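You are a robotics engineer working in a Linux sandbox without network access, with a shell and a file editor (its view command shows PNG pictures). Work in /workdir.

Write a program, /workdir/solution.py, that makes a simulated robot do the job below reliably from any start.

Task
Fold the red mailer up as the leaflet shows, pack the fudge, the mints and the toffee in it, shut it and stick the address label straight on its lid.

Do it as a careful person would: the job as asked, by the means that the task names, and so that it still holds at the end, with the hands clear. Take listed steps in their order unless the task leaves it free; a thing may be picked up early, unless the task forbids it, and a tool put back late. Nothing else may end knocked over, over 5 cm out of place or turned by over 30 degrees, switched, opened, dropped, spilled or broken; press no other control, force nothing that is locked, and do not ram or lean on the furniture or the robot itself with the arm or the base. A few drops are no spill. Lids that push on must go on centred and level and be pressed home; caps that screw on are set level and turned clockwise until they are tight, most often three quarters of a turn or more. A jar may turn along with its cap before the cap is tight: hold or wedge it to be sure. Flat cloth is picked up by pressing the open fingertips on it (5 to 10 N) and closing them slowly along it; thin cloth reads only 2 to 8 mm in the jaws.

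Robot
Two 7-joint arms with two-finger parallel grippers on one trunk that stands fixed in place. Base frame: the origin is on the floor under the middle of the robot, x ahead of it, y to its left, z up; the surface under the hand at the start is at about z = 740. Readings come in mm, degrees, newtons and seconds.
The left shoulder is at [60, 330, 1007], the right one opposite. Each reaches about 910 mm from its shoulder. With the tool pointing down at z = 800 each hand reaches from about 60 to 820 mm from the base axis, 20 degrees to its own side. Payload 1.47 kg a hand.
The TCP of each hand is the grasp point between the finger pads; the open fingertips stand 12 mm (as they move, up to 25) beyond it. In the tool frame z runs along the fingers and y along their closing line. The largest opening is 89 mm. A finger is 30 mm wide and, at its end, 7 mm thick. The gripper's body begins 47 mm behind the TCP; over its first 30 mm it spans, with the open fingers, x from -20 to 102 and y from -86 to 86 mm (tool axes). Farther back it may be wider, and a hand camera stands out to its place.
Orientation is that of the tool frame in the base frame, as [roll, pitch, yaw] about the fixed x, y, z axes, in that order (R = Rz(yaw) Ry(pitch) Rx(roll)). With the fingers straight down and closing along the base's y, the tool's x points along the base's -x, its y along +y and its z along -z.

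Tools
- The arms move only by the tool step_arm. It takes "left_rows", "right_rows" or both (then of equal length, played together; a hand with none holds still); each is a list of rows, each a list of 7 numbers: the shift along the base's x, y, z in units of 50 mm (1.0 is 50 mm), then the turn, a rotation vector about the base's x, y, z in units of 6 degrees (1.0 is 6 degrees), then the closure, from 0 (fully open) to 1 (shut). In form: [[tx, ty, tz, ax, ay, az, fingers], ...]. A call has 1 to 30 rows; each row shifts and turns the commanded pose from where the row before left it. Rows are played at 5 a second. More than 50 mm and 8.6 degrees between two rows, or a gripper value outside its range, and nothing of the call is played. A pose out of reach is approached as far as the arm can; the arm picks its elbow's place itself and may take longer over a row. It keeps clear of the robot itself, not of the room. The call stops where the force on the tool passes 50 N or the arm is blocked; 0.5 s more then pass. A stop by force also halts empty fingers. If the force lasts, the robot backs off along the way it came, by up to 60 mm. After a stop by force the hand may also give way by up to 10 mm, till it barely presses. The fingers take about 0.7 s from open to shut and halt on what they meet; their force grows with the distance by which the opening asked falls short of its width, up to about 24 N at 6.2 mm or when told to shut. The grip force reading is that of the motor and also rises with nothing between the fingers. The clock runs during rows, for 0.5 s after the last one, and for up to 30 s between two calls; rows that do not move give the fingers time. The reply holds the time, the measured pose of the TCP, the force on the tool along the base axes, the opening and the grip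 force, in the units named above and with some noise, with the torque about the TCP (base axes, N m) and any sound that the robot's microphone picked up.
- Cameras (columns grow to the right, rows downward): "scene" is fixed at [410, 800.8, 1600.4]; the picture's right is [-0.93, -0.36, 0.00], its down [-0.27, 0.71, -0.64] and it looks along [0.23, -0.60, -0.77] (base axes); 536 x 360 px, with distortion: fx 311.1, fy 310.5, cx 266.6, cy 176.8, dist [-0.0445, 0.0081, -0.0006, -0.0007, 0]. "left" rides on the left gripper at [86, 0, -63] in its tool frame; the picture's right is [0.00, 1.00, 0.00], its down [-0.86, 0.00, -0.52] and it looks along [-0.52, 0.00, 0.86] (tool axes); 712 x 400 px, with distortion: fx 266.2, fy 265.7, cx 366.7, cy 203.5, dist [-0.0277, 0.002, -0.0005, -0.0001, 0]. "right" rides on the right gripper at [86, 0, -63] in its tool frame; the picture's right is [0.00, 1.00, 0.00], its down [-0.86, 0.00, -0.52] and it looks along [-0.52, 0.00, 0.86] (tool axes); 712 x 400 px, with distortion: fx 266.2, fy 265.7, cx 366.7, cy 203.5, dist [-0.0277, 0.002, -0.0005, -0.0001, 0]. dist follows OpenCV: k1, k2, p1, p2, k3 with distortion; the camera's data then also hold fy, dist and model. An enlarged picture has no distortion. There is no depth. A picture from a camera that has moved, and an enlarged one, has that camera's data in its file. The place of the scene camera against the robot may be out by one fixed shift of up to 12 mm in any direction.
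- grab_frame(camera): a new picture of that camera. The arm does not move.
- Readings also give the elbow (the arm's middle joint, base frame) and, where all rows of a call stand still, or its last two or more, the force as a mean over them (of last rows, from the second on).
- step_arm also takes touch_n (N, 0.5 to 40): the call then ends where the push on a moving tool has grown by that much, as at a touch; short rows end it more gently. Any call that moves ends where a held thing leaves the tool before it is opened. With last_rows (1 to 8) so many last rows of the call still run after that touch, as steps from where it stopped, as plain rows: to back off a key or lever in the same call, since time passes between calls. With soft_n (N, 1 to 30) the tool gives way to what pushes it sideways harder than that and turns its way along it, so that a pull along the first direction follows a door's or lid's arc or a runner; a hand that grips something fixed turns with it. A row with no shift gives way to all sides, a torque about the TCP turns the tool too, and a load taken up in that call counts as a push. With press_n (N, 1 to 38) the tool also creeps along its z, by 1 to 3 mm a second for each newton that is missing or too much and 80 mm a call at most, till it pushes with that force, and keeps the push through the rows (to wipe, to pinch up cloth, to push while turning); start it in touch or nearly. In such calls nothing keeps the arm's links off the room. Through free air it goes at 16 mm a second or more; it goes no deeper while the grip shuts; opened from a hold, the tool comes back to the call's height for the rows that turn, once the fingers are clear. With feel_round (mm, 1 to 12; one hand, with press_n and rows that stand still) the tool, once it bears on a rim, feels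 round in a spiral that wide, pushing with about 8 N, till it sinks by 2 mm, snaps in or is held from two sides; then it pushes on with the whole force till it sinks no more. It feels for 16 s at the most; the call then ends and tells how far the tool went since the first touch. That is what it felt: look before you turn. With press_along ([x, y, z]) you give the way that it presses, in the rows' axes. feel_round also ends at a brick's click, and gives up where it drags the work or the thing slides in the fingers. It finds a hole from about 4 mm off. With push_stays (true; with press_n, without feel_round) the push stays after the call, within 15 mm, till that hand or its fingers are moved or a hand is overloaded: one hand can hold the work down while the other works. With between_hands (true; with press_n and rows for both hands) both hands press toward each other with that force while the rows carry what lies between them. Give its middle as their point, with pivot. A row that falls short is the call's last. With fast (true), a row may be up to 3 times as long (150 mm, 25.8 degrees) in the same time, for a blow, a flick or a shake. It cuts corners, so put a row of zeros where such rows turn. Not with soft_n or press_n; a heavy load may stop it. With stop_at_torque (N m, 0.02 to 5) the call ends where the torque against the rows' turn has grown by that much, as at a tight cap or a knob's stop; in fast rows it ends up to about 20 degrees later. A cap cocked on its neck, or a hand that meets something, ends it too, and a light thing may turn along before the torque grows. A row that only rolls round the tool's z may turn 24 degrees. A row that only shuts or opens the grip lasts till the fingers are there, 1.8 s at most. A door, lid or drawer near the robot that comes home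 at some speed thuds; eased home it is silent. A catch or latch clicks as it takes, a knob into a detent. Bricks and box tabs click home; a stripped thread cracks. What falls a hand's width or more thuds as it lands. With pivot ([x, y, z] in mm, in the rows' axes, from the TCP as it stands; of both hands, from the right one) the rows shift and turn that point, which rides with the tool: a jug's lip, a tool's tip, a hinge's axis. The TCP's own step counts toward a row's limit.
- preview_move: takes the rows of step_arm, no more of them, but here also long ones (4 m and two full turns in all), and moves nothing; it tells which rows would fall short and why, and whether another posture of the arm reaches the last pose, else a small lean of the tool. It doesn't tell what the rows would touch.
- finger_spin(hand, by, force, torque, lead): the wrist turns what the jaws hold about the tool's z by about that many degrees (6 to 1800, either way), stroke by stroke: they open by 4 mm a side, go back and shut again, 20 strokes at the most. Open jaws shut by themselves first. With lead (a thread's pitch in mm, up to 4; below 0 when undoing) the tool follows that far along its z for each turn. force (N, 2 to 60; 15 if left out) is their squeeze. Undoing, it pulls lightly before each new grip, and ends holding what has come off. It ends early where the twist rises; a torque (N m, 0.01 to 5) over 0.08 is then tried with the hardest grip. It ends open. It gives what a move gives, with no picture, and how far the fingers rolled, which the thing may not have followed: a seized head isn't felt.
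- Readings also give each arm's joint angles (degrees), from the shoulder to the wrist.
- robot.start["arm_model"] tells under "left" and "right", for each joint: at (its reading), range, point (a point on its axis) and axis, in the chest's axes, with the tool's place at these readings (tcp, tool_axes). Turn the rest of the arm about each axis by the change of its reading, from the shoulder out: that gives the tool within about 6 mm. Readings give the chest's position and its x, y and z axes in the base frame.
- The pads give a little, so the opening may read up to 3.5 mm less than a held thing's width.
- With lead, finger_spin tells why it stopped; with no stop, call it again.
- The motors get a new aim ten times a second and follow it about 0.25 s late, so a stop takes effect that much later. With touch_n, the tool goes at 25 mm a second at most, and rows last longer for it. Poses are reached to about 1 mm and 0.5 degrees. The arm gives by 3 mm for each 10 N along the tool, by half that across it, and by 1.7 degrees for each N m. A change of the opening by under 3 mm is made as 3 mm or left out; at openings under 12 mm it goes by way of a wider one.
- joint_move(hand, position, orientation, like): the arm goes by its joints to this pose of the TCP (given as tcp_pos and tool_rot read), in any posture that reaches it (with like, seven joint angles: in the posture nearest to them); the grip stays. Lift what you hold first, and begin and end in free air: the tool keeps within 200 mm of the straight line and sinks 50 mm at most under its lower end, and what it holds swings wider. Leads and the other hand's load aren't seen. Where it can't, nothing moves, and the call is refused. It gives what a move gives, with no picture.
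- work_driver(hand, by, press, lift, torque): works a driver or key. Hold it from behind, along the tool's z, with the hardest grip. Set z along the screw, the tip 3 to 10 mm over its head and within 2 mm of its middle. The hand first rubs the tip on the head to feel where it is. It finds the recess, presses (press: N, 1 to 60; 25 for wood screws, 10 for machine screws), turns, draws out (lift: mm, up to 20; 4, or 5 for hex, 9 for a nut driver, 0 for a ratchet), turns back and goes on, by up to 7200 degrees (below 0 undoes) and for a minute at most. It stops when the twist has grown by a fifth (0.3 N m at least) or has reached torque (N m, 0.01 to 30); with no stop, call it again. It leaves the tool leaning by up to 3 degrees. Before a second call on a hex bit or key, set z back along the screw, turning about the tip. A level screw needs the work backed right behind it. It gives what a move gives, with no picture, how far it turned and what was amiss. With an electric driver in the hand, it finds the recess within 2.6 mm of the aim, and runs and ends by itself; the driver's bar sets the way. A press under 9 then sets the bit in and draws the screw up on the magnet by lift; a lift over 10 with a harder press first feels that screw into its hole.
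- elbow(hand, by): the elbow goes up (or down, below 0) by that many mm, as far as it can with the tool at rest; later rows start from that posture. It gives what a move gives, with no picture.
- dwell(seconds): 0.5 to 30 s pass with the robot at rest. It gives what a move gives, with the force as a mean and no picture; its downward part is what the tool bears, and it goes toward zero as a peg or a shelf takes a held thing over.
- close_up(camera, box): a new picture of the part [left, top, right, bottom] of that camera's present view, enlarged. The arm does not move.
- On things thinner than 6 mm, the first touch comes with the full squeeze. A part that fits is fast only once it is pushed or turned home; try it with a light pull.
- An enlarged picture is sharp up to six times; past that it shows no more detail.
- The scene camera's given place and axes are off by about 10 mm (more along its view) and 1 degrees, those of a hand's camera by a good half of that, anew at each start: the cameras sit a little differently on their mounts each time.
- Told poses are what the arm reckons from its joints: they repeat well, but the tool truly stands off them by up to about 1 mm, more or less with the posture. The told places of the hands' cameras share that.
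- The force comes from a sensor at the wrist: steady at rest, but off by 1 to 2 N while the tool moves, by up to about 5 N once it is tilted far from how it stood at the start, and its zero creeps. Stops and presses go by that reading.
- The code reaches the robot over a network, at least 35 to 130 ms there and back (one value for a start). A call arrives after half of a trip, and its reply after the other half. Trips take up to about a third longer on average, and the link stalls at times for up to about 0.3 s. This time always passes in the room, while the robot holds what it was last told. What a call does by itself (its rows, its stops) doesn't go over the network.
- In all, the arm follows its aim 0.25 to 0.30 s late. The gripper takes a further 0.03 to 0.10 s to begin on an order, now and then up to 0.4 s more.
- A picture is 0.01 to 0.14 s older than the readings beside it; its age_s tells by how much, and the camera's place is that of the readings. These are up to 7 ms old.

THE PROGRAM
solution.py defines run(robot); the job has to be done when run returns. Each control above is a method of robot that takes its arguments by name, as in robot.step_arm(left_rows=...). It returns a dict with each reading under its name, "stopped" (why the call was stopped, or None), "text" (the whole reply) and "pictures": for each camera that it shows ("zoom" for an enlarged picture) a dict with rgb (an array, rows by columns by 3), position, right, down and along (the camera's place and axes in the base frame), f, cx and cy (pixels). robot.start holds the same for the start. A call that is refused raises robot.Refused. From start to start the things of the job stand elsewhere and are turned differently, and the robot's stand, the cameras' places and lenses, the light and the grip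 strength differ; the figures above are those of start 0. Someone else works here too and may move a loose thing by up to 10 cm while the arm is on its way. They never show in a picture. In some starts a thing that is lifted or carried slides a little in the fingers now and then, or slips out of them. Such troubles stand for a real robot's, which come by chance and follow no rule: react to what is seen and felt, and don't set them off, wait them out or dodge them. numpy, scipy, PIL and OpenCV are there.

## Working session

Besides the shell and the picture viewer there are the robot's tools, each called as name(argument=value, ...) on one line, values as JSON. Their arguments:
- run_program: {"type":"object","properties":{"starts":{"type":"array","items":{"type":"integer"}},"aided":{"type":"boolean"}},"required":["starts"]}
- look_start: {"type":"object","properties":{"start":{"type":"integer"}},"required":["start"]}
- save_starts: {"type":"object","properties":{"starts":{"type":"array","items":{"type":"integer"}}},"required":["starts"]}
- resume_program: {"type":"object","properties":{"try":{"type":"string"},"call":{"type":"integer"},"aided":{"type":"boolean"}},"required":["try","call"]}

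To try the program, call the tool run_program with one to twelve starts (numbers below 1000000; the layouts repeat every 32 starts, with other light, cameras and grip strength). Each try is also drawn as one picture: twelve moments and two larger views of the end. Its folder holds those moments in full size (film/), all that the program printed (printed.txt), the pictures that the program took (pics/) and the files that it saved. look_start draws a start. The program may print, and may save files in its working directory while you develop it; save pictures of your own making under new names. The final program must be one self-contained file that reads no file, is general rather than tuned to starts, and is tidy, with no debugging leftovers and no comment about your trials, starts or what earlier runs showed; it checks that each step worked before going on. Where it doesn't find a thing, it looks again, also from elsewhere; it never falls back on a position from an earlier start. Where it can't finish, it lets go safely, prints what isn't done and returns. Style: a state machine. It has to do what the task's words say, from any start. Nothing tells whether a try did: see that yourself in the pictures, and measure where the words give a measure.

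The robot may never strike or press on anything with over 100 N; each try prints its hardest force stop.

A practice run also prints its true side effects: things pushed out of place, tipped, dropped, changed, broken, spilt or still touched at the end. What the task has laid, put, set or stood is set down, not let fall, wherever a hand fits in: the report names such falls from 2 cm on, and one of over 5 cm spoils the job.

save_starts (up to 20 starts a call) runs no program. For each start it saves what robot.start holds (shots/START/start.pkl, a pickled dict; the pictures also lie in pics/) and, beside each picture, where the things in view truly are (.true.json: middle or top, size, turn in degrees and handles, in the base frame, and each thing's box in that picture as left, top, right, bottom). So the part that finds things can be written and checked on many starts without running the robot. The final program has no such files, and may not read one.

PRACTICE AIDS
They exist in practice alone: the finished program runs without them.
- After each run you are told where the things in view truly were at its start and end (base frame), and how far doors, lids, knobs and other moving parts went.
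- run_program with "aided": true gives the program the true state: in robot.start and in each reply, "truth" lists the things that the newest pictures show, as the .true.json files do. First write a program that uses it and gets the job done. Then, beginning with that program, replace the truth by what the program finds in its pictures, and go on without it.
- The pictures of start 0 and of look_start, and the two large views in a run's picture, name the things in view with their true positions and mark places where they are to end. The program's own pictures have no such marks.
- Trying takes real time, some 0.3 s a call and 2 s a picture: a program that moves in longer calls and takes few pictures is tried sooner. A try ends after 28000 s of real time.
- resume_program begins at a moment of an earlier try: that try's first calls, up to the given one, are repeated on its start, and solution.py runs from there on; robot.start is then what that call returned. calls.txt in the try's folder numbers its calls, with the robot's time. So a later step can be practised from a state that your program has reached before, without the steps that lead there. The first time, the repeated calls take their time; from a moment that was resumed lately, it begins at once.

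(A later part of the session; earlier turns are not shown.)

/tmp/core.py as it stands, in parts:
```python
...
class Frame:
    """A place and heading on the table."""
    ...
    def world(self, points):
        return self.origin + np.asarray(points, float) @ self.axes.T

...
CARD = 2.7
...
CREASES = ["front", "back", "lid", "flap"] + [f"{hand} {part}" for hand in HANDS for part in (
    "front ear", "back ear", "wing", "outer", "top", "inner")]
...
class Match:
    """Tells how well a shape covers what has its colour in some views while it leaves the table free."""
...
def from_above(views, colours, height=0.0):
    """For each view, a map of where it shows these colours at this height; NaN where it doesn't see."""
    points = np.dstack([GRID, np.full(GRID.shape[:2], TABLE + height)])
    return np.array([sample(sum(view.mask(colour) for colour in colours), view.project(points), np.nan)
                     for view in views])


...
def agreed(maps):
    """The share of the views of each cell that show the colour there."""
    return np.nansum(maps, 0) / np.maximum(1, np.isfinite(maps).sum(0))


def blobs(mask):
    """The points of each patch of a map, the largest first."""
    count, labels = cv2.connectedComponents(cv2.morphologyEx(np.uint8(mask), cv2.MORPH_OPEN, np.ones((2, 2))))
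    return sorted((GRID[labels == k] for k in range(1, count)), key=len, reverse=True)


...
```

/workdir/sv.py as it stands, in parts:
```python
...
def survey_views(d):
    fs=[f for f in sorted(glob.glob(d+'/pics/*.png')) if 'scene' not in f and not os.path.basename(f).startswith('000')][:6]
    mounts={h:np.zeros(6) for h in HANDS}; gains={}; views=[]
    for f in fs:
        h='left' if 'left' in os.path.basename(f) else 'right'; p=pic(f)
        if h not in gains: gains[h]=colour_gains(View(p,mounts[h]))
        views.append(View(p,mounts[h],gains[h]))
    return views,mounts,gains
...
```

```bash
cd /workdir; cat sv.py; cat src/d_sight.py
```

```text
"""sv.py RUNglob : the survey, offline, on the pictures of runs"""
import sys,glob,json,os,numpy as np,dev
from PIL import Image
exec(dev.core())
def pic(f):
    d=json.load(open(f[:-4]+'.json')); d['rgb']=np.array(Image.open(f).convert('RGB')); return d
def survey_views(d):
    fs=[f for f in sorted(glob.glob(d+'/pics/*.png')) if 'scene' not in f and not os.path.basename(f).startswith('000')][:6]
    mounts={h:np.zeros(6) for h in HANDS}; gains={}; views=[]
    for f in fs:
        h='left' if 'left' in os.path.basename(f) else 'right'; p=pic(f)
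        if h not in gains: gains[h]=colour_gains(View(p,mounts[h]))
        views.append(View(p,mounts[h],gains[h]))
    return views,mounts,gains
if __name__=='__main__':
  for d in sorted(glob.glob(f'runs/{sys.argv[1]}*')):
    views,mounts,gains=survey_views(d)
    blank=find_blank(views); box,met=calibrate(views,mounts,blank); edge=find_table_edge(views[4:])
    print(d[5:],{h:g.round(2).tolist() for h,g in gains.items()},[round(blank[k]) for k in('x','y','yaw')],[round(box[k]) for k in('x','y','yaw')],round(met,2),edge)
# ------------------------------------------------------------------ sight

# Ranges of hue, saturation and value. Sweets may lie in deep shade, in full sun or under a glare.
COLOURS = {
    "red": [((-15, 13), (0.38, 1), (0.15, 1))],
    "fudge": [((14, 33), (0.3, 1), (0.15, 0.97)), ((12, 33), (0.6, 1), (0.05, 0.2)),
              ((11, 28), (0.19, 0.38), (0.4, 0.9))],
    "toffee": [((35, 63), (0.25, 1), (0.8, 1)), ((35, 60), (0.45, 1), (0.12, 1))],
    "mints": [((152, 200), (0.22, 1), (0.2, 1)), ((145, 200), (0.45, 1), (0.07, 0.3))],
    "table": [((66, 140), (0.11, 0.55), (0.1, 1))],
    "white": [((-90, 270), (0, 0.17), (0.45, 1))],
    "dark": [((-90, 270), (0, 0.4), (0, 0.33))],
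    "sunlit": [((57, 140), (0.05, 0.55), (0.9, 1))],
}
REDNESS, WHITENESS = (1, -1, 0), (0, 0, 1)
TABLE_COLOUR = np.array([0.85, 1, 0.75])


class View:
    """A picture of a hand's camera.

    `mount` corrects the camera's told place (mm) and axes (degrees), and `gains` its colour cast.
    """

    def __init__(self, picture, mount, gains=(1, 1, 1)):
        self.picture, self.mount = picture, mount
        self.rgb = np.dstack([np.interp(np.asarray(picture["rgb"])[..., k], [0, 215, 255],
                                        [0, 215 * gain, 255 * max(1, gain)]).clip(0, 255)
                              for k, gain in enumerate(gains)]).astype(np.float32)
        self.hsv = cv2.cvtColor(cv2.GaussianBlur(self.rgb, (3, 3), 0.6) / 255, cv2.COLOR_RGB2HSV)
        self.hsv[..., 0] = (self.hsv[..., 0] + 90) % 360 - 90
        self.told = np.array([picture[axis] for axis in ("right", "down", "along")], float).T

    def position(self):
        return np.asarray(self.picture["position"], float) + self.told @ self.mount[:3]

    def project(self, points):
        picture = self.picture
        rays = (points - self.position()) @ (self.told @ turn(*self.mount[3:]))
        x, y = np.clip(np.moveaxis(rays[..., :2] / np.maximum(rays[..., 2:], 1), -1, 0), -2.2, 2.2)
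        k1, k2, p1, p2, k3 = picture.get("dist", np.zeros(5))
        r2 = x * x + y * y
        scale = 1 + r2 * (k1 + r2 * (k2 + r2 * k3))
        return np.stack([picture["cx"] + picture["f"] * (x * scale + 2 * p1 * x * y + p2 * (r2 + 2 * x * x)),
                         picture["cy"] + picture.get("fy", picture["f"])
                         * (y * scale + p1 * (r2 + 2 * y * y) + 2 * p2 * x * y)], -1)

    def mask(self, colour):
        ranges = np.array(COLOURS[colour], float).transpose(0, 2, 1)
        return np.max([cv2.inRange(self.hsv, low, high * 1.001) for low, high in ranges], 0).astype(np.float32) / 255

    def rims(self, faces):
        """The rim of each face in the picture, on the side of the card that the camera sees."""
        position = self.position()
        rims = [face.rim + face.skin * np.sign(face.skin @ (position - face.rim[0])) for face in faces]
        return np.split(self.project(np.vstack(rims)), np.cumsum([len(rim) for rim in rims])[:-1])

    def silhouette(self, rims):
        image = np.zeros(self.rgb.shape[:2], np.uint8)
        for rim in rims:
            cv2.fillPoly(image, [np.int32(rim * 16)], 1, shift=4)
        return image

    def edges(self, faces, colour, tint, reach):
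        """Points of the shape's silhouette, their outward normals and the picture's edge next to each."""
        rims = self.rims(faces)
        inside, pixels = self.silhouette(rims).astype(np.float32), np.vstack(rims)
        tangents = np.vstack([np.roll(rim, -1, 0) - np.roll(rim, 1, 0) for rim in rims])
        normals = tangents[:, ::-1] * [1, -1] / np.maximum(np.linalg.norm(tangents, axis=1), 1e-6)[:, None]
        sides = sample(inside, pixels[:, None] + normals[:, None] * np.array([-3, -1.5, 1.5, 3])[:, None], np.nan)
        outward = sides @ [1, 1, -1, -1]
        chosen = np.flatnonzero(np.abs(outward) > 1.6)
        if not len(chosen):
            return chosen, normals[:0], pixels[:0], np.zeros(0, bool)
        pixels, normals = pixels[chosen], normals[chosen] * np.sign(outward[chosen])[:, None]
        steps = np.arange(-reach - 2, reach + 2.1, 0.5)
        lines = pixels[:, None] + normals[:, None] * steps[:, None]
        level = sample(self.rgb @ np.float32(tint), lines, np.nan)
        within = sample(self.mask(colour), lines)
        drop = np.nan_to_num(level[:, 2:-6] + level[:, 3:-5] - level[:, 5:-3] - level[:, 6:-2])
        steps = steps[4:-4]
        best = (drop * (within[:, :-8] - within[:, 8:] > 0.5) / (1 + (steps / reach) ** 2)).argmax(1)
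        near = np.maximum(drop, 0) ** 2 * (np.abs(steps - steps[best, None]) < 1.1)
        found = (drop[np.arange(len(best)), best] > 25) & (best > 0) & (best < len(steps) - 1)
        return chosen, normals, pixels + normals * (near @ steps / (near.sum(1) + 1e-9))[:, None], found


def sample(image, pixels, beyond=0.0):
    return cv2.remap(image, pixels.astype(np.float32), None, cv2.INTER_LINEAR, borderValue=beyond)


def fit_edges(views, faces_of, state, spreads, colour="red", tint=REDNESS, reaches=(10, 6, 4, 3, 3)):
    """Adjust the named values of a state, each known to about its spread, till the shape's silhouette lies on
    the edges in the views. Also tells how much of the silhouette was met, and how well each value is known."""
    names, spread = list(spreads), np.array(list(spreads.values()), float)
    start = np.array([state[name] for name in names], float)
    values = start.copy()

    def misses(trial):
        faces = faces_of({**state, **dict(zip(names, trial))})
        return np.concatenate([((np.vstack(view.rims(faces))[chosen] - edge) * normals).sum(1)[found]
                               for view, (chosen, normals, edge, found) in zip(views, edges)])

    for reach in reaches:
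        edges = [view.edges(faces_of({**state, **dict(zip(names, values))}), colour, tint, reach) for view in views]
        miss = misses(values)
        slopes = np.array([misses(values + 0.05 * unit) - miss for unit in np.eye(len(names))]).T / 0.05
        change = np.zeros(len(names))
        for _ in range(5):
            weighted = slopes.T / (1 + ((miss + slopes @ change) / (0.25 * reach)) ** 2)
            normal = weighted @ slopes + np.diag(4 / spread ** 2)
            change = -np.linalg.solve(normal, weighted @ miss + 4 * (values - start) / spread ** 2)
        values += change
    met = np.sum(np.abs(misses(values)) < 1.5) / max(30, sum(len(edge[0]) for edge in edges))
    doubt = dict(zip(names, 2 * np.sqrt(np.diag(np.linalg.inv(normal)))))
    return {**state, **dict(zip(names, values))}, met, doubt


class Match:
    """Tells how well a shape covers what has its colour in some views while it leaves the table free."""

    def __init__(self, views, faces_of, colour, against=("table",), otherwise=0.15):
        self.views, self.faces_of = views, faces_of
        self.weights = [(1 + otherwise) * view.mask(colour) - otherwise
                        - (1 - otherwise) * sum(view.mask(other) for other in against) for view in views]

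    def __call__(self, state):
        faces = self.faces_of(state)
        return sum(cv2.sumElems(cv2.multiply(weight, view.silhouette(view.rims(faces)), dtype=cv2.CV_32F))[0]
                   for view, weight in zip(self.views, self.weights))

    def share(self, state):
        """The score for each pixel of the shape that is in view, 1 at best."""
        faces = self.faces_of(state)
        return self(state) / max(150, sum(int(view.silhouette(view.rims(faces)).sum()) for view in self.views))

    def climb(self, state, steps, halvings=3, gain=0):
        """Step the named values up and down, ever more finely, as long as the score grows by the gain."""
        best = self(state)
        for scale in 0.5 ** np.arange(halvings + 1):
            for _ in range(12):
                before = best
                for name, step in steps.items():
                    for trial in ({**state, name: state[name] + sign * step * scale} for sign in (1, -1)):
                        score = self(trial)
                        if score > best + gain * scale:
                            state, best = trial, score
                            break
                if best == before:
                    break
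        return state


CELL = 4.0
GRID = np.stack(np.meshgrid(np.arange(180, 1080, CELL), np.arange(-720, 720, CELL), indexing="ij"), -1)


def from_above(views, colours, height=0.0):
    """For each view, a map of where it shows these colours at this height; NaN where it doesn't see."""
    points = np.dstack([GRID, np.full(GRID.shape[:2], TABLE + height)])
    return np.array([sample(sum(view.mask(colour) for colour in colours), view.project(points), np.nan)
                     for view in views])


def colour_gains(view):
    """The gains that give the table its usual colour in this camera's pictures."""
    points = np.dstack([GRID, np.full(GRID.shape[:2], TABLE)])[(GRID[:, 0, 0] > 420) & (GRID[:, 0, 0] < 850)]
    colours = sample(view.rgb, view.project(points)).reshape(-1, 3)
    colours = colours[(colours.min(1) > 25) & (colours.max(1) < 235) & (colours[:, 0] < 1.2 * colours[:, 1])]
    if len(colours) < 500:
        return np.ones(3)
    return np.clip(TABLE_COLOUR / np.median(colours / colours[:, 1:2], 0), 0.7, 1.5)


def agreed(maps):
    """The share of the views of each cell that show the colour there."""
    return np.nansum(maps, 0) / np.maximum(1, np.isfinite(maps).sum(0))


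def blobs(mask):
    """The points of each patch of a map, the largest first."""
    count, labels = cv2.connectedComponents(cv2.morphologyEx(np.uint8(mask), cv2.MORPH_OPEN, np.ones((2, 2))))
    return sorted((GRID[labels == k] for k in range(1, count)), key=len, reverse=True)


def find_blank(views):
    """The flat mailer, from the largest red patch on the table."""
    patches = blobs(agreed(from_above(views, ["red"], CARD)) > 0.45)
    if not patches or len(patches[0]) * CELL ** 2 < 50000:
        return None
    match, flat = Match(views, mailer_faces, "red"), dict.fromkeys(CREASES, 0.0)

    def turned(yaw):
        x, y, _ = Frame(*patches[0].mean(0), yaw).world([0, -62, 0])
        return {**flat, "x": x, "y": y, "yaw": yaw}

    return match.climb(max(map(turned, range(-180, 180, 10)), key=match), {"x": 12, "y": 12, "yaw": 4}, 2)


def fit_mailer(views, state, choices):
    """The mailer near where it was, and how much of its outline the views bear out.

    Each of the choices lists the settings that some creases may have by now.
    """
    match = Match(views, mailer_faces, "red", otherwise=0.7)
    for step in (16, 4):
        for settings in choices:
            likely = sorted(({**state, **setting} for setting in settings), key=match)[-3:]
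            state = max((match.climb(trial, dict.fromkeys(settings[0], 8), 1, 60) for trial in likely), key=match)
        state = match.climb(state, {"x": step, "y": step, "yaw": step / 2.5}, 2)
    changed = [crease for settings in choices for crease in settings[0]]
    spreads = {"x": 8, "y": 8, "yaw": 4, **{crease: 6 if crease in changed else 3 for crease in CREASES}}
    return fit_edges(views, mailer_faces, state, spreads)[:2]


def calibrate(views, mounts, blank):
    """Find how the cameras truly sit on the hands, from views of the flat mailer from several sides."""
    names = [(hand, k) for hand in HANDS for k in range(6)]

    def faces_of(state):
        for hand, k in names:
            mounts[hand][k] = state[hand, k]
        return mailer_faces(state)

    state = {**blank, **{(hand, k): mounts[hand][k] for hand, k in names}}
    spreads = {"x": 20, "y": 20, "yaw": 5, **{(hand, k): 8 if k < 3 else 1 for hand, k in names}}
    state, met, _ = fit_edges(views, faces_of, state, spreads, reaches=(16, 12, 8, 5, 3, 3, 2))
    faces_of(state)
    return {name: state[name] for name in blank}, met


def find_table_edge(views):
    """The table's near edge as x = a + b y, from views that look back over it."""
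    top = agreed(from_above(views, ["table", "sunlit", "red"])).clip(0, 1)
    columns = np.abs(GRID[0, :, 1]) < 330
    rise = np.maximum(0, top[3:] + top[2:-1] - top[1:-2] - top[:-3])[:100, columns]
    xs, ys = GRID[1:101, 0, 0] + CELL / 2, GRID[0, columns, 1]
    lines = np.stack(np.meshgrid(np.arange(xs[0], xs[-1]), np.arange(-0.15, 0.15, 0.004)), -1).reshape(-1, 2)
    rows = (lines[:, :1] + lines[:, 1:] * ys - xs[0]) / CELL
    cells = np.dstack([np.broadcast_to(np.arange(len(ys)), rows.shape), rows])
    scores = sample(rise.astype(np.float32), cells).mean(1)
    return lines[scores.argmax()] if scores.max() > 0.4 else None


def on_table(edge):
    depth = GRID[..., 0] - edge[0] - edge[1] * GRID[..., 1]
    return (depth > 5) & (depth < 640) & (np.abs(GRID[..., 1]) < 600)


def near(state, reach):
    return np.hypot(GRID[..., 0] - state["x"], GRID[..., 1] - state["y"]) < reach


def find_sweet(views, name, where):
    """A sweet, from the patches of its colour in the given part of the table; None if it isn't there."""
    match = Match(views, lambda state: block_faces(state, SWEETS[name]), name)
    shown = cv2.blur(agreed(from_above(views, [name], SWEETS[name][2] - 4)), (3, 3))
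    found = []
    for patch in blobs((shown > 0.35) & where)[:4]:
        if len(patch) * CELL ** 2 > 600:
            guesses = [dict(zip("xy", patch.mean(0)), yaw=yaw) for yaw in range(0, 180, 20)]
            state = match.climb(max(guesses, key=match), {"x": 6, "y": 6, "yaw": 8})
            if match.share(state) > 0.2 and where[near(state, 12)].mean() > 0.7:
                found.append(state)
    return max(found, key=match, default=None)


def fit_label(views, guess):
    """The label near the guess, with its v pointing away from the robot; None if it isn't there."""
    match = Match(views, label_faces, "white", against=("table", "dark", "red"))
    match.weights = [cv2.morphologyEx(weight, cv2.MORPH_CLOSE, np.ones((5, 5))) for weight in match.weights]
    state = max(({**guess, "yaw": guess["yaw"] + yaw} for yaw in range(0, 180, 20)), key=match)
    state = match.climb(state, {"x": 8, "y": 8, "yaw": 8}, 2)
    state, met, _ = fit_edges(views, label_faces, state, {"x": 8, "y": 8, "yaw": 8, "z": 2}, "white", WHITENESS,
                              (5, 3, 3))
    state["yaw"] = wrap(state["yaw"] + 90, 180) - 90
    return state if met > 0.35 and match.share(state) > 0.5 else None


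def find_label(views, where):
    """The label, which lies on a dark stand."""
    white = agreed(from_above(views, ["white"], LABEL_HEIGHT))
    dark = agreed(from_above(views, ["dark"], 20)) * where
    score = (cv2.blur(white, (15, 15)) - cv2.blur(white, (41, 41))) * np.minimum(0.15, cv2.blur(dark, (31, 31)))
    x, y = GRID.reshape(-1, 2)[(score * where).argmax()]
    return fit_label(views, {"x": x, "y": y, "z": LABEL_HEIGHT, "yaw": -90})


def find_easel(views, blank, where):
    """The corners of the largest patch, other than the mailer, in which hardly a view shows the table."""
    free = np.uint8(agreed(from_above(views, ["table", "sunlit", "mints", "toffee"])) > 0.3)
    for face in mailer_faces(blank):
        cv2.fillPoly(free, [np.int32((face.rim[:, 1::-1] - GRID[0, 0, ::-1]) / CELL + 0.5)], 1)
    patches = blobs(cv2.morphologyEx(np.uint8(where & (free == 0)), cv2.MORPH_OPEN, np.ones((9, 9))))
    if not patches or len(patches[0]) * CELL ** 2 < 20000:
        return None
    return cv2.convexHull(np.float32(patches[0]))[:, 0]
```

```bash
cd /workdir; cat src/g_job.py
```

```text
# ------------------------------------------------------------------ the job

def either(crease, low, high):
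    """The settings that a crease may have."""
    return [{crease: float(angle)} for angle in range(low, high + 1, 10)]


def wall_settings(wall):
    """The same for the front or back wall, whose ears splay out when it is folded far over."""
    return [{**setting, **{f"{hand} {wall} ear": ear for hand in HANDS}}
            for setting in either(wall, 0, 110) for ear in (0.0, -20.0, -40.0)]


class Cell:
    """What is known about the things on the table, and the looks and small moves that all steps share."""

    def __init__(self, robot):
        self.robot, self.hands = robot, Hands(robot)
        self.mounts, self.gains = {hand: np.zeros(6) for hand in HANDS}, {}
        self.box = self.edge = self.easel = self.label = None
        self.sweets, self.packed, self.unsure = {}, [], []

    # ---- what is where

    @property
    def frame(self):
        return frame_of(self.box)

    def of(self, hand, poses):
        """Poses of the mailer's frame for this hand."""
        return self.frame.place(poses, SIDE[hand])

    def edge_v(self):
        """Where the table's edge runs in the mailer's frame."""
        return self.edge[0] + self.edge[1] * self.box["y"] - self.box["x"]

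    def within(self, state):
        """Where a thing lies in the mailer's frame."""
        return self.frame.local(frame_of(state).origin)[:2]

    def inside(self, state):
        return (np.abs(self.within(state)) < [85, 40]).all()

    def fixed(self):
        return ([Obstacle(self.easel, 275, 0.25)] if self.easel is not None else []) + (
            [block(self.label, STAND)] if self.label else [])

    def loose(self, but=None):
        return [block(state, SWEETS[name]) for name, state in self.sweets.items() if name not in self.packed + [but]]

    def panels(self):
        return [Obstacle(np.vstack([face.rim + 2 * face.skin, face.rim - 2 * face.skin])[:, :2],
                         face.rim[:, 2].max() - TABLE) for face in mailer_faces(self.box)]

    def open_table(self):
        where = on_table(self.edge)
        if self.easel is not None:
            where &= Obstacle(self.easel, 275).distances(np.dstack([GRID, np.zeros(GRID.shape[:2])])) > 10
        return where

    # ---- looking

    def view(self, hand):
        picture = self.robot.grab_frame(camera=hand)["pictures"][hand]
        if hand not in self.gains:
            self.gains[hand] = colour_gains(View(picture, self.mounts[hand]))
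        return View(picture, self.mounts[hand], self.gains[hand])

    def look(self, poses, high=130):
        self.hands.bring({hand: [pose] for hand, pose in poses.items()}, high)
        return [self.view(hand) for hand in poses]

    def look_round(self, poses):
        return [view for pose in poses
                for view in self.look({hand: ROOM.place(pose, SIDE[hand]) for hand in HANDS}, 290)]

    def watch(self, hands=HANDS, glance=()):
        """Look at the mailer again: it may have been moved, and the creases that were worked on have changed."""
        glances = [self.view(hand) for hand in glance]
        for pose in (WATCH, WATCH_HIGH, None):
            if pose:
                middle = square(*self.frame.world([0, 40, 0])[:2] - [40, 0])
                views = self.look({hand: middle.place(pose, SIDE[hand]) for hand in hands})
            elif hands == HANDS:
                views = self.look_round(SURVEY[1:])
            box, met = fit_mailer(views + glances * (pose is WATCH), self.box, self.unsure)
            if met > 0.45:
                moved, self.box = self.frame.offset(frame_of(box))[0], box
                if moved < 60 or not pose:
                    self.unsure = []
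                    return views
        raise Trouble("the mailer isn't where it was")

    def find_things(self, views):
        where = self.open_table()
        for name in SWEETS:
            found = name not in self.packed and find_sweet(views, name, where)
            if found:
                self.sweets[name] = found
        self.label = find_label(views, where) or self.label
        return self.label and len(self.sweets) == len(SWEETS)

    def hover(self, find, state, plan):
        """Look at a thing from where its plan starts, till it is found to lie where the plan expects it."""
        from_afar = None
        for _ in range(4):
            hand, poses = plan(state)
            self.hands.bring({hand: poses}, self.clear_height(hand, poses[0]))
            seen = find([self.view(hand)], near(state, 170) & self.open_table()) or from_afar
            if not seen:
                seen = from_afar = find(self.look_round(SURVEY + SEARCH), self.open_table())
                if not seen:
                    break
            elif math.hypot(seen["x"] - state["x"], seen["y"] - state["y"]) < 25:
                return seen, hand
            state = seen
        raise Trouble("a thing isn't to be found")

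    # ---- choosing

    def rating(self, hand, poses, obstacles):
        return min(self.hands.ease(hand, poses), room(swept(poses), obstacles))

    def clear_height(self, hand, goal):
        """How high the hand has to go on its way to this pose."""
        obstacles = self.panels() + self.fixed()
        return next((high for high in (130, 170, 220)
                     if room(swept(over(self.hands.aim[hand], goal, high)[:2]), obstacles) > 20), 270)

    def worker(self, work, support=None):
        """The hand that has more room for this work while the other one gives that support."""
        def rated(hand):
            ratings = [self.rating(hand, self.of(hand, work), self.fixed())]
            if support:
                ratings.append(self.rating(OTHER[hand], self.of(OTHER[hand], support), self.fixed()))
            return sorted(ratings)

        return max((RIGHT, LEFT), key=rated)

    # ---- small moves

    def follow(self, hand, poses, **options):
        return self.hands.move({hand: self.of(hand, poses)}, **options)

    def start(self, hand, poses, then=(), high=130):
        """Go to the first of the poses and on through the others, in a posture that also suits what follows."""
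        self.hands.bring({hand: self.of(hand, [*poses, *then])}, high)
        if poses[1:]:
            self.follow(hand, poses[1:])

    def lift(self, hand, height=60):
        self.hands.move({hand: self.hands.by(hand, z=height)})

    def drag(self, ways, force):
        """Press the fingertips on what lies under them and take it along; then make up for the arms' give."""
        hands = self.hands
        hands.move({hand: hands.by(hand, z=-12) for hand in ways}, step=4, touch_n=2)
        pressing = {"press_n": force, "press_along": [0, 0, -1]}
        hands.move({hand: hands.aim[hand] for hand in ways}, wait=5, **pressing)

        def level(hand, pose):
            return shifted(pose, z=hands.aim[hand].tip[2] - pose.tip[2])

        hands.move({hand: [level(hand, pose) for pose in way] for hand, way in ways.items()},
                   step=12, twist=3, wait=1, **pressing)
        lags = {hand: np.clip(way[-1].tip - hands.measured(hand).tip, -6, 6)[:2] for hand, way in ways.items()}
        hands.move({hand: level(hand, shifted(way[-1], *lags[hand])) for hand, way in ways.items()}, wait=1, **pressing)
        hands.move({hand: hands.by(hand, z=60) for hand in ways})

    def overfold(self, hand, end, first, target):
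        """Fold a wall down by steps till it is so far over that it will spring back to upright."""
        angle = first
        for _ in range(9):
            self.follow(hand, [overfold(end, angle)], step=4, wait=1)
            reached = overfold_angle(end, self.frame.local(self.hands.measured(hand).tip))
            force = self.hands.force(hand)[2]
            if reached > target - 1 or force > 39:
                return
            angle += min(12, 1.3 * (target - reached), 0.9 * (44 - force))

    def grip(self, hand, astride, shut, high):
        """Take hold of an upright panel."""
        self.start(hand, astride[:1], astride, high)
        if self.follow(hand, astride[1:], touch_n=9):
            raise Trouble("a finger has landed on the card")
        self.follow(hand, [shut], step=1, wait=3)
        if not 1 < self.hands.gap(hand) < 9:
            raise Trouble("the fingers haven't got the card")

    def fold(self, hand, approach, fold, leave):
        self.start(hand, approach, fold + leave)
        self.follow(hand, fold, step=12, wait=2)
        self.follow(hand, leave, step=20)

    def sweet_finder(self, name):
        """A search for this sweet that notes where it was last seen."""
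        def find(views, where):
            seen = find_sweet(views, name, where)
            self.sweets[name] = seen or self.sweets[name]
            return seen

        return find

    def slide_aside(self, name, busy):
        """Slide a sweet to where it is out of the way and can be gripped."""
        size = SWEETS[name]

        def way(state):
            goal = parking_place(state, size, busy, self.loose(name) + self.panels(), self.fixed(), self.edge)
            return slide_way(state, goal), goal

        def plan(state):
            poses = way(state)[0]
            return (LEFT if state["y"] > self.box["y"] else RIGHT), [shifted(poses[0], gap=OPEN)] + poses

        state, hand = self.hover(self.sweet_finder(name), self.sweets[name], plan)
        if self.inside(state):
            return
        poses, goal = way(state)
        self.hands.move({hand: [poses[0], shifted(poses[1], z=40)]})
        self.hands.move({hand: shifted(poses[1], z=4)}, step=5, touch_n=4)
        self.drag({hand: poses[2:3]}, 4)
        self.hands.move({hand: shifted(poses[3], gap=OPEN)}, wait=1)
        self.sweets[name] = find_sweet([self.view(hand)], name, near(goal, 260) & self.open_table()) or goal

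    def retreat(self):
        """Set down a sweet or let go of the card, and draw the hands back along their fingers.

        A hand that pinches the mailer keeps it in place till the other one is clear.
        """
        hands = self.hands
        hands.wary = True
        for hand in sorted(HANDS, key=lambda hand: hands.gap(hand) < 6):
            hands.resync(hand)
            gap, squeezing = hands.gap(hand), hands.gap(hand) > hands.aim[hand].gap + 1
            if squeezing and gap > 40 and hands.aim[hand].gap < 1:
                hands.move({hand: hands.by(hand, z=TABLE + 3 - hands.aim[hand].tip[2])}, step=5, touch_n=4)
            if squeezing or 6 < gap < 26:
                hands.jaws(hand, min(OPEN, max(26, gap + 8)), wait=3)
            if hands.aim[hand].tip[2] < TABLE + 200:
                hands.move({hand: hands.by(hand, *(-90 * hands.aim[hand].axes[:, 2]))}, exact=False, touch_n=15)


class Job(Cell):
    """A state machine. `decide` checks what has been achieved and names the step that is due."""

    def __init__(self, robot):
        super().__init__(robot)
        self.places, self.labelled = None, False
        self.done, self.visits = set(), Counter()

    def run(self):
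        state = self.decide
        while state:
            try:
                state = state()
            except (Trouble, self.robot.Refused, ValueError, cv2.error) as trouble:
                print(f"{state.__name__}: {trouble}")
                self.visits["trouble"] += 1
                state = self.recover if self.visits["trouble"] < 16 else None
        self.finish()

    def goals(self):
        """What is to be done, in its order: the words for it, whether it holds, and the step towards it."""
        def folded(part, least):
            return all(self.box[crease] > least for crease in CREASES if crease.endswith(part))

        return (("find the things", lambda: self.places, self.survey),
                ("raise the back wall", lambda: folded("back", 76), self.raise_back),
                ("raise the front wall", lambda: folded("front", 76), self.raise_front),
                ("fold the ears", lambda: folded("ear", 40), self.fold_ears),
                ("fold the side walls", lambda: folded("outer", 80), self.fold_side),
                ("pack the sweets", lambda: len(self.packed) == len(SWEETS), self.pack),
                ("fold the wings", lambda: folded("wing", 70), self.fold_wing),
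                ("shut the lid", lambda: folded("lid", 85), self.shut_lid),
                ("stick on the label", lambda: self.labelled, self.stick_label))

    def decide(self):
        self.hands.wary = False
        for goal, holds, step in self.goals():
            if goal not in self.done and not holds():
                self.visits[goal] += 1
                return step if self.visits[goal] <= 12 else None
            self.done.add(goal)
        return None

    def check(self):
        self.watch()
        return self.decide

    def recover(self):
        self.retreat()
        return self.check if self.places else self.decide

    def finish(self):
        try:
            self.retreat()
            self.hands.bring({hand: [ROOM.place(REST, SIDE[hand])] for hand in HANDS}, 270)
        except (Trouble, self.robot.Refused) as trouble:
            print(f"finish: {trouble}")
        left = [goal for goal, _, _ in self.goals() if goal not in self.done]
        print("Not done: " + ", ".join(left) if left else "The mailer is packed, shut and labelled.")

    # ---- getting ready

    def survey(self):
        views = self.look_round(SURVEY)
        if find_blank(views) is None:
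            views += self.look_round(SEARCH)
        blank = find_blank(views)
        if blank is None:
            raise Trouble("no flat mailer is to be seen")
        self.box, met = calibrate(views, self.mounts, blank)
        self.edge = find_table_edge(views[4:])
        if met < 0.4 or self.edge is None:
            raise Trouble("the mailer or the table's edge can't be made out")
        self.easel = find_easel(views, self.box, on_table(self.edge))
        if not self.find_things(views) and not self.find_things(views + self.look_round(SEARCH)):
            raise Trouble("a sweet or the label isn't to be seen")
        self.places = work_places(self.edge, self.fixed())
        return self.decide

    def in_place(self):
        shift, angle = self.frame.offset(self.places[0])
        return shift < 14 and angle < 2.5 and -6 < self.edge_v() - OVERHANG < 4

    def clear_table(self):
        """Slide the sweets out of the way of the blank and of the hands."""
        first, second = self.places
        route = drag_route(self.box, first, self.edge, self.fixed(), self.loose())
        busy = np.vstack([mailer_swept(self.box, route + [second]), work_points(second, BOX_WORK)])
        for name in sorted(self.sweets, key=lambda name: -abs(self.sweets[name]["y"])):
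            if self.visits[name] < 2 and room(busy, [block(self.sweets[name], SWEETS[name])]) < 5:
                self.visits[name] += 1
                self.slide_aside(name, busy)
                return self.clear_table
< truncated lines 337-418 >
... self.follow(OTHER[hand], ON_FLOOR[1::-1])
        return self.check

    # ---- ears and side walls

    def hold_in_place(self, hand):
        """Grip the front wall, and slide the mailer to where both arms have room if it isn't there."""
        self.grip(hand, ASTRIDE_FRONT, GRIP_FRONT, 130)
        shift, angle = self.frame.offset(self.places[1])
        if shift > 20 or angle > 6:
            frames = frames_along([self.frame, self.places[1]])
            self.hands.move({hand: [frame.place(GRIP_FRONT, SIDE[hand]) for frame in frames]}, step=15, wait=1)
            self.box.update(x=frames[-1].x, y=frames[-1].y, yaw=frames[-1].yaw)
            self.watch([OTHER[hand]])

    def let_go_front(self, hand):
        self.hands.jaws(hand, 30, wait=2)
        self.follow(hand, [shifted(GRIP_FRONT, 30, 0, 90, 30)])

    def fold_ears(self):
        hand = RIGHT if min(self.box["right back ear"], self.box["right front ear"]) <= 40 else LEFT
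        self.hold_in_place(OTHER[hand])
        self.unsure = [[{ear: 90.0}] + either(ear, -50, 10) for ear in (f"{hand} back ear", f"{hand} front ear")]
        for end in (1, -1):
            self.fold(hand, *ear_fold(end))
        self.square_back(hand)
        self.let_go_front(OTHER[hand])
        return self.check

    def square_back(self, hand):
        """Push the back wall upright, so that its ears lie on the floor."""
        self.unsure.append(either("back", 70, 90))
        self.start(hand, BEHIND_LID[:1], BEHIND_LID)
        self.follow(hand, BEHIND_LID[1:], step=20, wait=3)
        self.follow(hand, BEHIND_LID[1::-1], step=30)

    def fold_side(self):
        """A side panel is rolled over the ears and latched, while the other hand holds the front wall."""
        hand = LEFT if self.box["left outer"] <= 80 else RIGHT
        self.hold_in_place(OTHER[hand])
        self.unsure = [[side_wall(hand, *angles)
                        for angles in (LATCHED, (55, 37, 68), (40, 37, 68), (45, 0, 0), (0, 0, 0))]]
        if self.box["back"] < 86:
            self.square_back(hand)
        if self.box[f"{hand} inner"] < 35:
            self.roll_side(hand)
        else:
            way = side_again(self.box[f"{hand} outer"])
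            self.start(hand, way[:1], way + SIDE_IN + OFF_SIDE)
            self.follow(hand, way[1:], step=10, wait=1)
        if self.follow(hand, SIDE_IN[:-1], step=3, touch_n=25):
            raise Trouble("a finger has landed on the side wall")
        self.latch(hand)
        self.follow(hand, OFF_SIDE[:1], wait=2)
        self.follow(hand, OFF_SIDE[1:])
        self.let_go_front(OTHER[hand])
        self.watch(glance=[hand])
        if self.box[f"{hand} outer"] > 80:
            self.box.update(side_wall(hand, *LATCHED))
        return self.decide

    def roll_side(self, hand):
        """The holding hand tips the mailer a little, so that a finger gets under the flat side panel."""
        holder = OTHER[hand]
        level, side = self.hands.aim[holder], SIDE[holder]
        tipped = swung(level, self.frame.world([103 * side, 0, 0]), turn(*self.frame.axes[:, 1] * 8 * side))
        self.start(hand, TO_SIDE[:1], TO_SIDE + UNDER_SIDE + SIDE_UP + SIDE_OVER + SIDE_IN + OFF_SIDE)
        self.hands.move({hand: self.of(hand, TO_SIDE[1]), holder: tipped})
        self.hands.move({hand: self.of(hand, UNDER_SIDE), holder: [tipped, tipped, level]}, step=15)
        self.follow(hand, SIDE_UP, step=20, wait=1)
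        self.follow(hand, SIDE_OVER, step=10, wait=1)

    def latch(self, hand):
        """The jaws squeeze the tabs over their slots, then hold the wall loosely while the palm presses it home."""
        hands = self.hands
        hands.heard = ""
        for gap, force in ((9.8, 16), (9.8, 19), (8.6, 24), (10.5, 19), (8.6, 29), (9.2, 19), (9.8, 29), (8.6, 29)):
            self.follow(hand, SIDE_IN[-2:], step=8, wait=3)
            if hands.gap(hand) < 6:
                return
            hands.jaws(hand, PALM_ON_SIDE.gap)
            self.follow(hand, [PALM_ON_SIDE], step=6, wait=1)
            hands.jaws(hand, gap, wait=3)
            hands.press(hand, force, rows=8)
            hands.move({hand: hands.by(hand, gap=15)}, wait=3, press_n=force, press_along=[0, 0, -1])
            if "click" in hands.heard:
                hands.press(hand, 22)
                return

    # ---- packing

    def carry_way(self, hand, grasp, u):
        """From a grasp round the upright lid to above a place in the mailer."""
        way = [shifted(grasp, z=95, gap=0)]
        beside, behind, _ = self.frame.local(grasp.tip) * [SIDE[hand], 1, 1]
        if behind > 59:
            way.append(way[0]._replace(tip=self.frame.world([max(beside, 270) * SIDE[hand], behind, 100])))
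        if beside > 110 or behind > 59:
            way.append(self.of(hand, BESIDE_BOX))
        return way + [self.of(hand, at(u, 3, 100, PACKER))]

    def best_grasp(self, name, state):
        """The hand for a sweet, its way down to it and into the mailer, and how much room that leaves."""
        hand = LEFT if state["y"] > self.box["y"] else RIGHT
        if self.inside(state):
            return hand, self.of(hand, [OVER_BOX]), math.inf
        obstacles = self.fixed() + self.loose(name) + self.panels()
        ways = [(way + self.carry_way(hand, way[-1], 0), room(swept(way), obstacles))
                for way in grasps(state, SWEETS[name])]
        return hand, *max(((way, min(clearance, self.hands.ease(hand, way))) for way, clearance in ways),
                          key=lambda rated: min(15, rated[1]) - rated[0][0].axes[0, 0])

    def pick(self, hand, name):
        """Grip a sweet by its narrow sides."""
        hands, size = self.hands, SWEETS[name]
        way = max(grasps(self.sweets[name], size), key=lambda way: way[0].axes[:, 0] @ hands.aim[hand].axes[:, 0])
        self.visits[name, "picked"] += 1
        hands.move({hand: way[:2]})
        if hands.move({hand: way[2]}, step=5, touch_n=7):
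            raise Trouble(f"the fingers don't get round the {name}")
        hands.jaws(hand, size[1])
        hands.jaws(hand, 0, wait=2)
        if abs(hands.gap(hand) - size[1]) > 6:
            hands.jaws(hand, way[2].gap)
            raise Trouble(f"the fingers haven't got the {name}")

    def carry(self, hand, name, u):
        """Set the gripped sweet down in the mailer; if it meets a wall, try a little to either side."""
        hands = self.hands
        lost = hands.move({hand: self.carry_way(hand, hands.aim[hand], u)}, step=30, carrying=True)
        self.sweets[name].update(x=hands.aim[hand].tip[0], y=hands.aim[hand].tip[1])
        for v in (3, 11, -5, 19, -13):
            if lost or hands.gap(hand) < 10:
                hands.jaws(hand, 0)
                raise Trouble(f"the {name} slipped out")
            self.follow(hand, [at(u, v, 72, PACKER)])
            self.follow(hand, [at(u, v, 3 if u else ABOVE_SWEETS, PACKER)], step=5, touch_n=4)
            if hands.aim[hand].tip[2] < TABLE + 30:
                break
        else:
            self.follow(hand, [at(u, v, 100, PACKER), BESIDE_BOX], step=30)
            self.sweets[name].update(x=hands.aim[hand].tip[0], y=hands.aim[hand].tip[1])
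            raise Trouble(f"the {name} doesn't go in")
        hands.jaws(hand, SWEETS[name][1] + 6, wait=2)
        hands.move({hand: [hands.by(hand, z=70), self.of(hand, shifted(OVER_BOX, u))]}, step=25, wait=1)

    def slot(self, hand):
        """Where the next sweet goes, as this hand's u."""
        taken = [self.within(self.sweets[name])[0] * SIDE[hand] for name in self.packed]
        return 37 if not taken else -math.copysign(37, taken[0]) if len(taken) == 1 else 0

    def settle(self, hand, name, slot):
        """A sweet that has fallen into the mailer is slid to its place."""
        u, v = self.within(self.sweets[name]) * [SIDE[hand], 1]
        if abs(u - slot) > 9 and not (slot and 1 < u / slot < 1.55):
            above = at(np.clip(u, -60, 60), np.clip(v, -15, 15), 90, PACKER)
            self.follow(hand, [above, shifted(above, z=-50)], wait=1)
            self.follow(hand, [shifted(above, z=-70)], step=5, touch_n=3)
            self.drag({hand: self.of(hand, [shifted(above, slot - u, 3 - v)])}, 4)
            self.sweets[name].update(zip("xy", self.frame.world([slot * SIDE[hand], 3, 0])))

    def spread(self, hand):
        """The fingertips go between two sweets and push them apart, leaving room beside them for the lid's wings."""
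        self.follow(hand, SPREAD[:2], wait=2)
        if not self.follow(hand, SPREAD[2:3], step=5, touch_n=6):
            self.follow(hand, SPREAD[3:-1], step=3, wait=2)
            self.follow(hand, SPREAD[-1:], wait=1)
        self.lift(hand, 85)

    def hemmed_in(self, name):
        """Whether a sweet is better slid to a freer place before it is gripped."""
        return self.visits[name, "freed"] < 3 and (self.visits[name, "picked"] > 2
                                                   or self.best_grasp(name, self.sweets[name])[2] < 4)

    def pack(self):
        """Two sweets go in side by side and are pushed apart; the narrowest goes between them."""
        name = min((name for name in SWEETS if name not in self.packed), key=lambda name: name == "mints")
        hand = None
        if not self.hemmed_in(name):
            _, hand = self.hover(self.sweet_finder(name), self.sweets[name],
                                 lambda state: self.best_grasp(name, state)[:2])
        if not hand or self.hemmed_in(name):
            self.slide_aside(name, work_points(self.frame, BOX_WORK))
            self.visits[name, "freed"] += 1
            self.visits[name, "picked"] = 0
            return self.pack
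        slot = self.slot(hand)
        if not self.inside(self.sweets[name]):
            self.pick(hand, name)
            self.carry(hand, name, slot)
            seen = find_sweet([self.view(hand)], name, near(self.box, 110) & self.open_table())
            if not seen or not self.inside(seen):
                raise Trouble(f"the {name} isn't in the mailer")
            self.sweets[name] = seen
        self.settle(hand, name, slot)
        self.packed.append(name)
        if len(self.packed) == 2:
            self.spread(hand)
        return self.check

    # ---- the lid

    def fold_wing(self):
        hand = RIGHT if self.box["right wing"] <= 70 else LEFT
        holder = OTHER[hand]
        self.unsure = [either(f"{hand} wing", -20, 110)]
        self.grip(holder, ASTRIDE_FLAP, shifted(ASTRIDE_FLAP[-1], gap=0), 270)
        self.fold(hand, *wing_fold())
        self.hands.jaws(holder, 50, wait=2)
        self.follow(holder, [ASTRIDE_FLAP[0], shifted(ASTRIDE_FLAP[0], 150, -40)])
        return self.check

    def shut_lid(self):
        """One hand backs the mailer; the other creases the flap, tucks it in and presses the lid home."""
        if self.edge_v() > -40:
            print("The mailer has come too near the table's edge.")
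            return None
        hand = self.worker(FLAP_DOWN + FLAP_HELD + tuck(0), BACKSTOP)
        holder, lid, flap = OTHER[hand], self.box["lid"], self.box["flap"]
        self.unsure = [[dict(zip(("lid", "flap"), angles)) for angles in ((91, 88), (60, 50), (25, 55), (0, 10))]]
        self.start(holder, BACKSTOP)
        if flap < 40:
            self.crease_flap(hand)
        else:
            astride = astride_corner(lid, flap, gap=38)
            self.start(hand, [shifted(astride, z=35), astride], tuck(lid), high=270)
        self.follow(hand, tuck(lid), step=6, wait=1)
        self.follow(hand, [ON_LID], step=5, touch_n=14)
        self.lift(hand)
        self.follow(holder, [shifted(BACKSTOP[-1], v=15), BACKSTOP[0]], exact=False)
        return self.check

    def crease_flap(self, hand):
        """A straight flap is kinked in the jaws. It is pressed down level; there the jaws open astride its crease."""
        if self.box["flap"] < 14:
            self.grip(hand, ASTRIDE_FLAP, kink(0, 0), 270)
            self.follow(hand, KINK, step=6, twist=5, wait=1)
            self.hands.jaws(hand, 40)
            self.follow(hand, [shifted(KINK[-1], 20, -18, 60, 40)])
        self.start(hand, FLAP_DOWN[:1], FLAP_DOWN + FLAP_HELD + tuck(0), high=270)
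        self.follow(hand, FLAP_DOWN[1:], step=6, wait=1)
        self.follow(hand, FLAP_HELD, step=3, wait=1)

    # ---- the label

    def stick_label(self):
        """One hand peels the label off its stand and lays it on the lid; the other presses it down."""
        hands = self.hands
        hand = LEFT if self.label["y"] > self.box["y"] else RIGHT
        helper, side = OTHER[hand], SIDE[hand]
        self.label, _ = self.hover(find_label, self.label,
                                   lambda label: (hand, [frame_of(label).place(OVER_LABEL, side)]))
        stand = frame_of(self.label)
        pick, lay = max(((stand.place(label_pick(axes), side), label_lay(axes, side)) for axes in LABEL_TAKERS),
                        key=lambda ways: min(8, self.rating(hand, ways[0], self.panels()),
                                             hands.ease(hand, self.of(hand, ways[1]))))
        whole = pick + self.of(hand, lay)
        hands.bring({hand: whole if hands.ease(hand, whole) > 6 else pick}, 160)
        if hands.move({hand: pick[1:3]}, step=5, wait=1, touch_n=6):
            raise Trouble("a finger has met the label's stand")
        hands.move({hand: pick[3]}, step=2, wait=3)
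        hands.move({hand: hands.by(hand, z=45)}, step=4)
        self.lift(hand, 40)
        if fit_label([self.view(hand)], self.label):
            raise Trouble("the label has stayed on its stand")
        self.watch([helper])
        self.start(hand, lay[:1], lay, high=165)
        self.follow(hand, lay[1:], step=4, wait=1)
        u = LABEL_SPOT * SIDE[helper]
        self.start(helper, [at(u + 80, 40, 130, SMOOTHER), at(u, 25, 80, SMOOTHER)])
        self.follow(helper, [at(u, 25, 50, SMOOTHER)], step=4, touch_n=4)
        hands.press(helper, 14, stay=True)
        self.follow(hand, [shifted(lay[-1], z=2, gap=14)], wait=3)
        self.follow(hand, [shifted(lay[-1], 0, -25, 14, 14), shifted(lay[-1], 0, -40, 32, 14)], step=8)
        self.follow(hand, [shifted(lay[-1], 150, -40, 110, 14)._replace(axes=tool(90))])
        for v in (30, 0, -30):
            hands.move({helper: [hands.by(helper, z=16), self.of(helper, at(u, v, 80, SMOOTHER))]}, wait=1)
            self.follow(helper, [at(u, v, 50, SMOOTHER)], step=4, touch_n=4)
            hands.press(helper, 14)
        return self.check_label

    def check_label(self):
        """A label that sticks askew can't be put right."""
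        views = self.watch()
        x, y, _ = self.frame.world([LABEL_SPOT, 0, 0])
        seen = fit_label(views, {"x": x, "y": y, "z": LID_TOP, "yaw": self.box["yaw"]})
        self.labelled = bool(seen) and abs(wrap(seen["yaw"] - self.box["yaw"], 180)) < 6
        return None if seen and not self.labelled else self.decide


def run(robot):
    Job(robot).run()
```

```bash
cd /workdir; cat > t274.py <<'E'
import sv,glob,numpy as np,cv2
from sv import *
d=glob.glob('runs/089_start274*')[0]
views,mounts,gains=survey_views(d)
m=agreed(from_above(views,["red"],CARD))
p=blobs(m>0.45)
print([ (len(q)*16,q.mean(0).round()) for q in p[:4]])
match=Match(views,mailer_faces,"red"); flat=dict.fromkeys(CREASES,0.0)
def turned(yaw):
    x,y,_=Frame(*p[0].mean(0),yaw).world([0,-62,0]); return {**flat,"x":x,"y":y,"yaw":yaw}
for yaw in range(-180,180,10): print(yaw,round(match(turned(yaw))),end=' | ')
print(match({**flat,'x':520,'y':41,'yaw':-116}), Frame(520,41,-116).world([0,62,0]))
im=np.uint8(m*255)[::-1,::-1]
im=cv2.resize(im,None,fx=3,fy=3,interpolation=0)
top=np.hstack([np.uint8(v.rgb)[::2,::2] for v in views[:3]]); bot=np.hstack([np.uint8(v.rgb)[::2,::2] for v in views[3:]])
from PIL import Image
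W=max(top.shape[1],im.shape[1])
out=np.zeros((400+im.shape[0],W,3),np.uint8); out[:200,:top.shape[1]]=top; out[200:400,:top.shape[1]]=bot; out[400:,:im.shape[1]]=im[...,None]
Image.fromarray(out).save('pics/t.png')
E
python3 t274.py
```

```text
[(87904, array([522.,  33.])), (11136, array([747., -52.])), (7312, array([884., 468.])), (6368, array([921., 280.]))]
-180 110876 | -170 116104 | -160 117197 | -150 119163 | -140 118505 | -130 122463 | -120 116710 | -110 110849 | -100 106852 | -90 100973 | -80 98708 | -70 99998 | -60 106096 | -50 118597 | -40 125668 | -30 132695 | -20 130994 | -10 135113 | 0 132468 | 10 124953 | 20 115993 | 30 106498 | 40 101622 | 50 98439 | 60 98476 | 70 102761 | 80 105003 | 90 114647 | 100 123106 | 110 131132 | 120 132168 | 130 123000 | 140 117429 | 150 112035 | 160 112873 | 170 112301 | 169685.4998307824 [575.72523087  13.8209889  740.        ]
```

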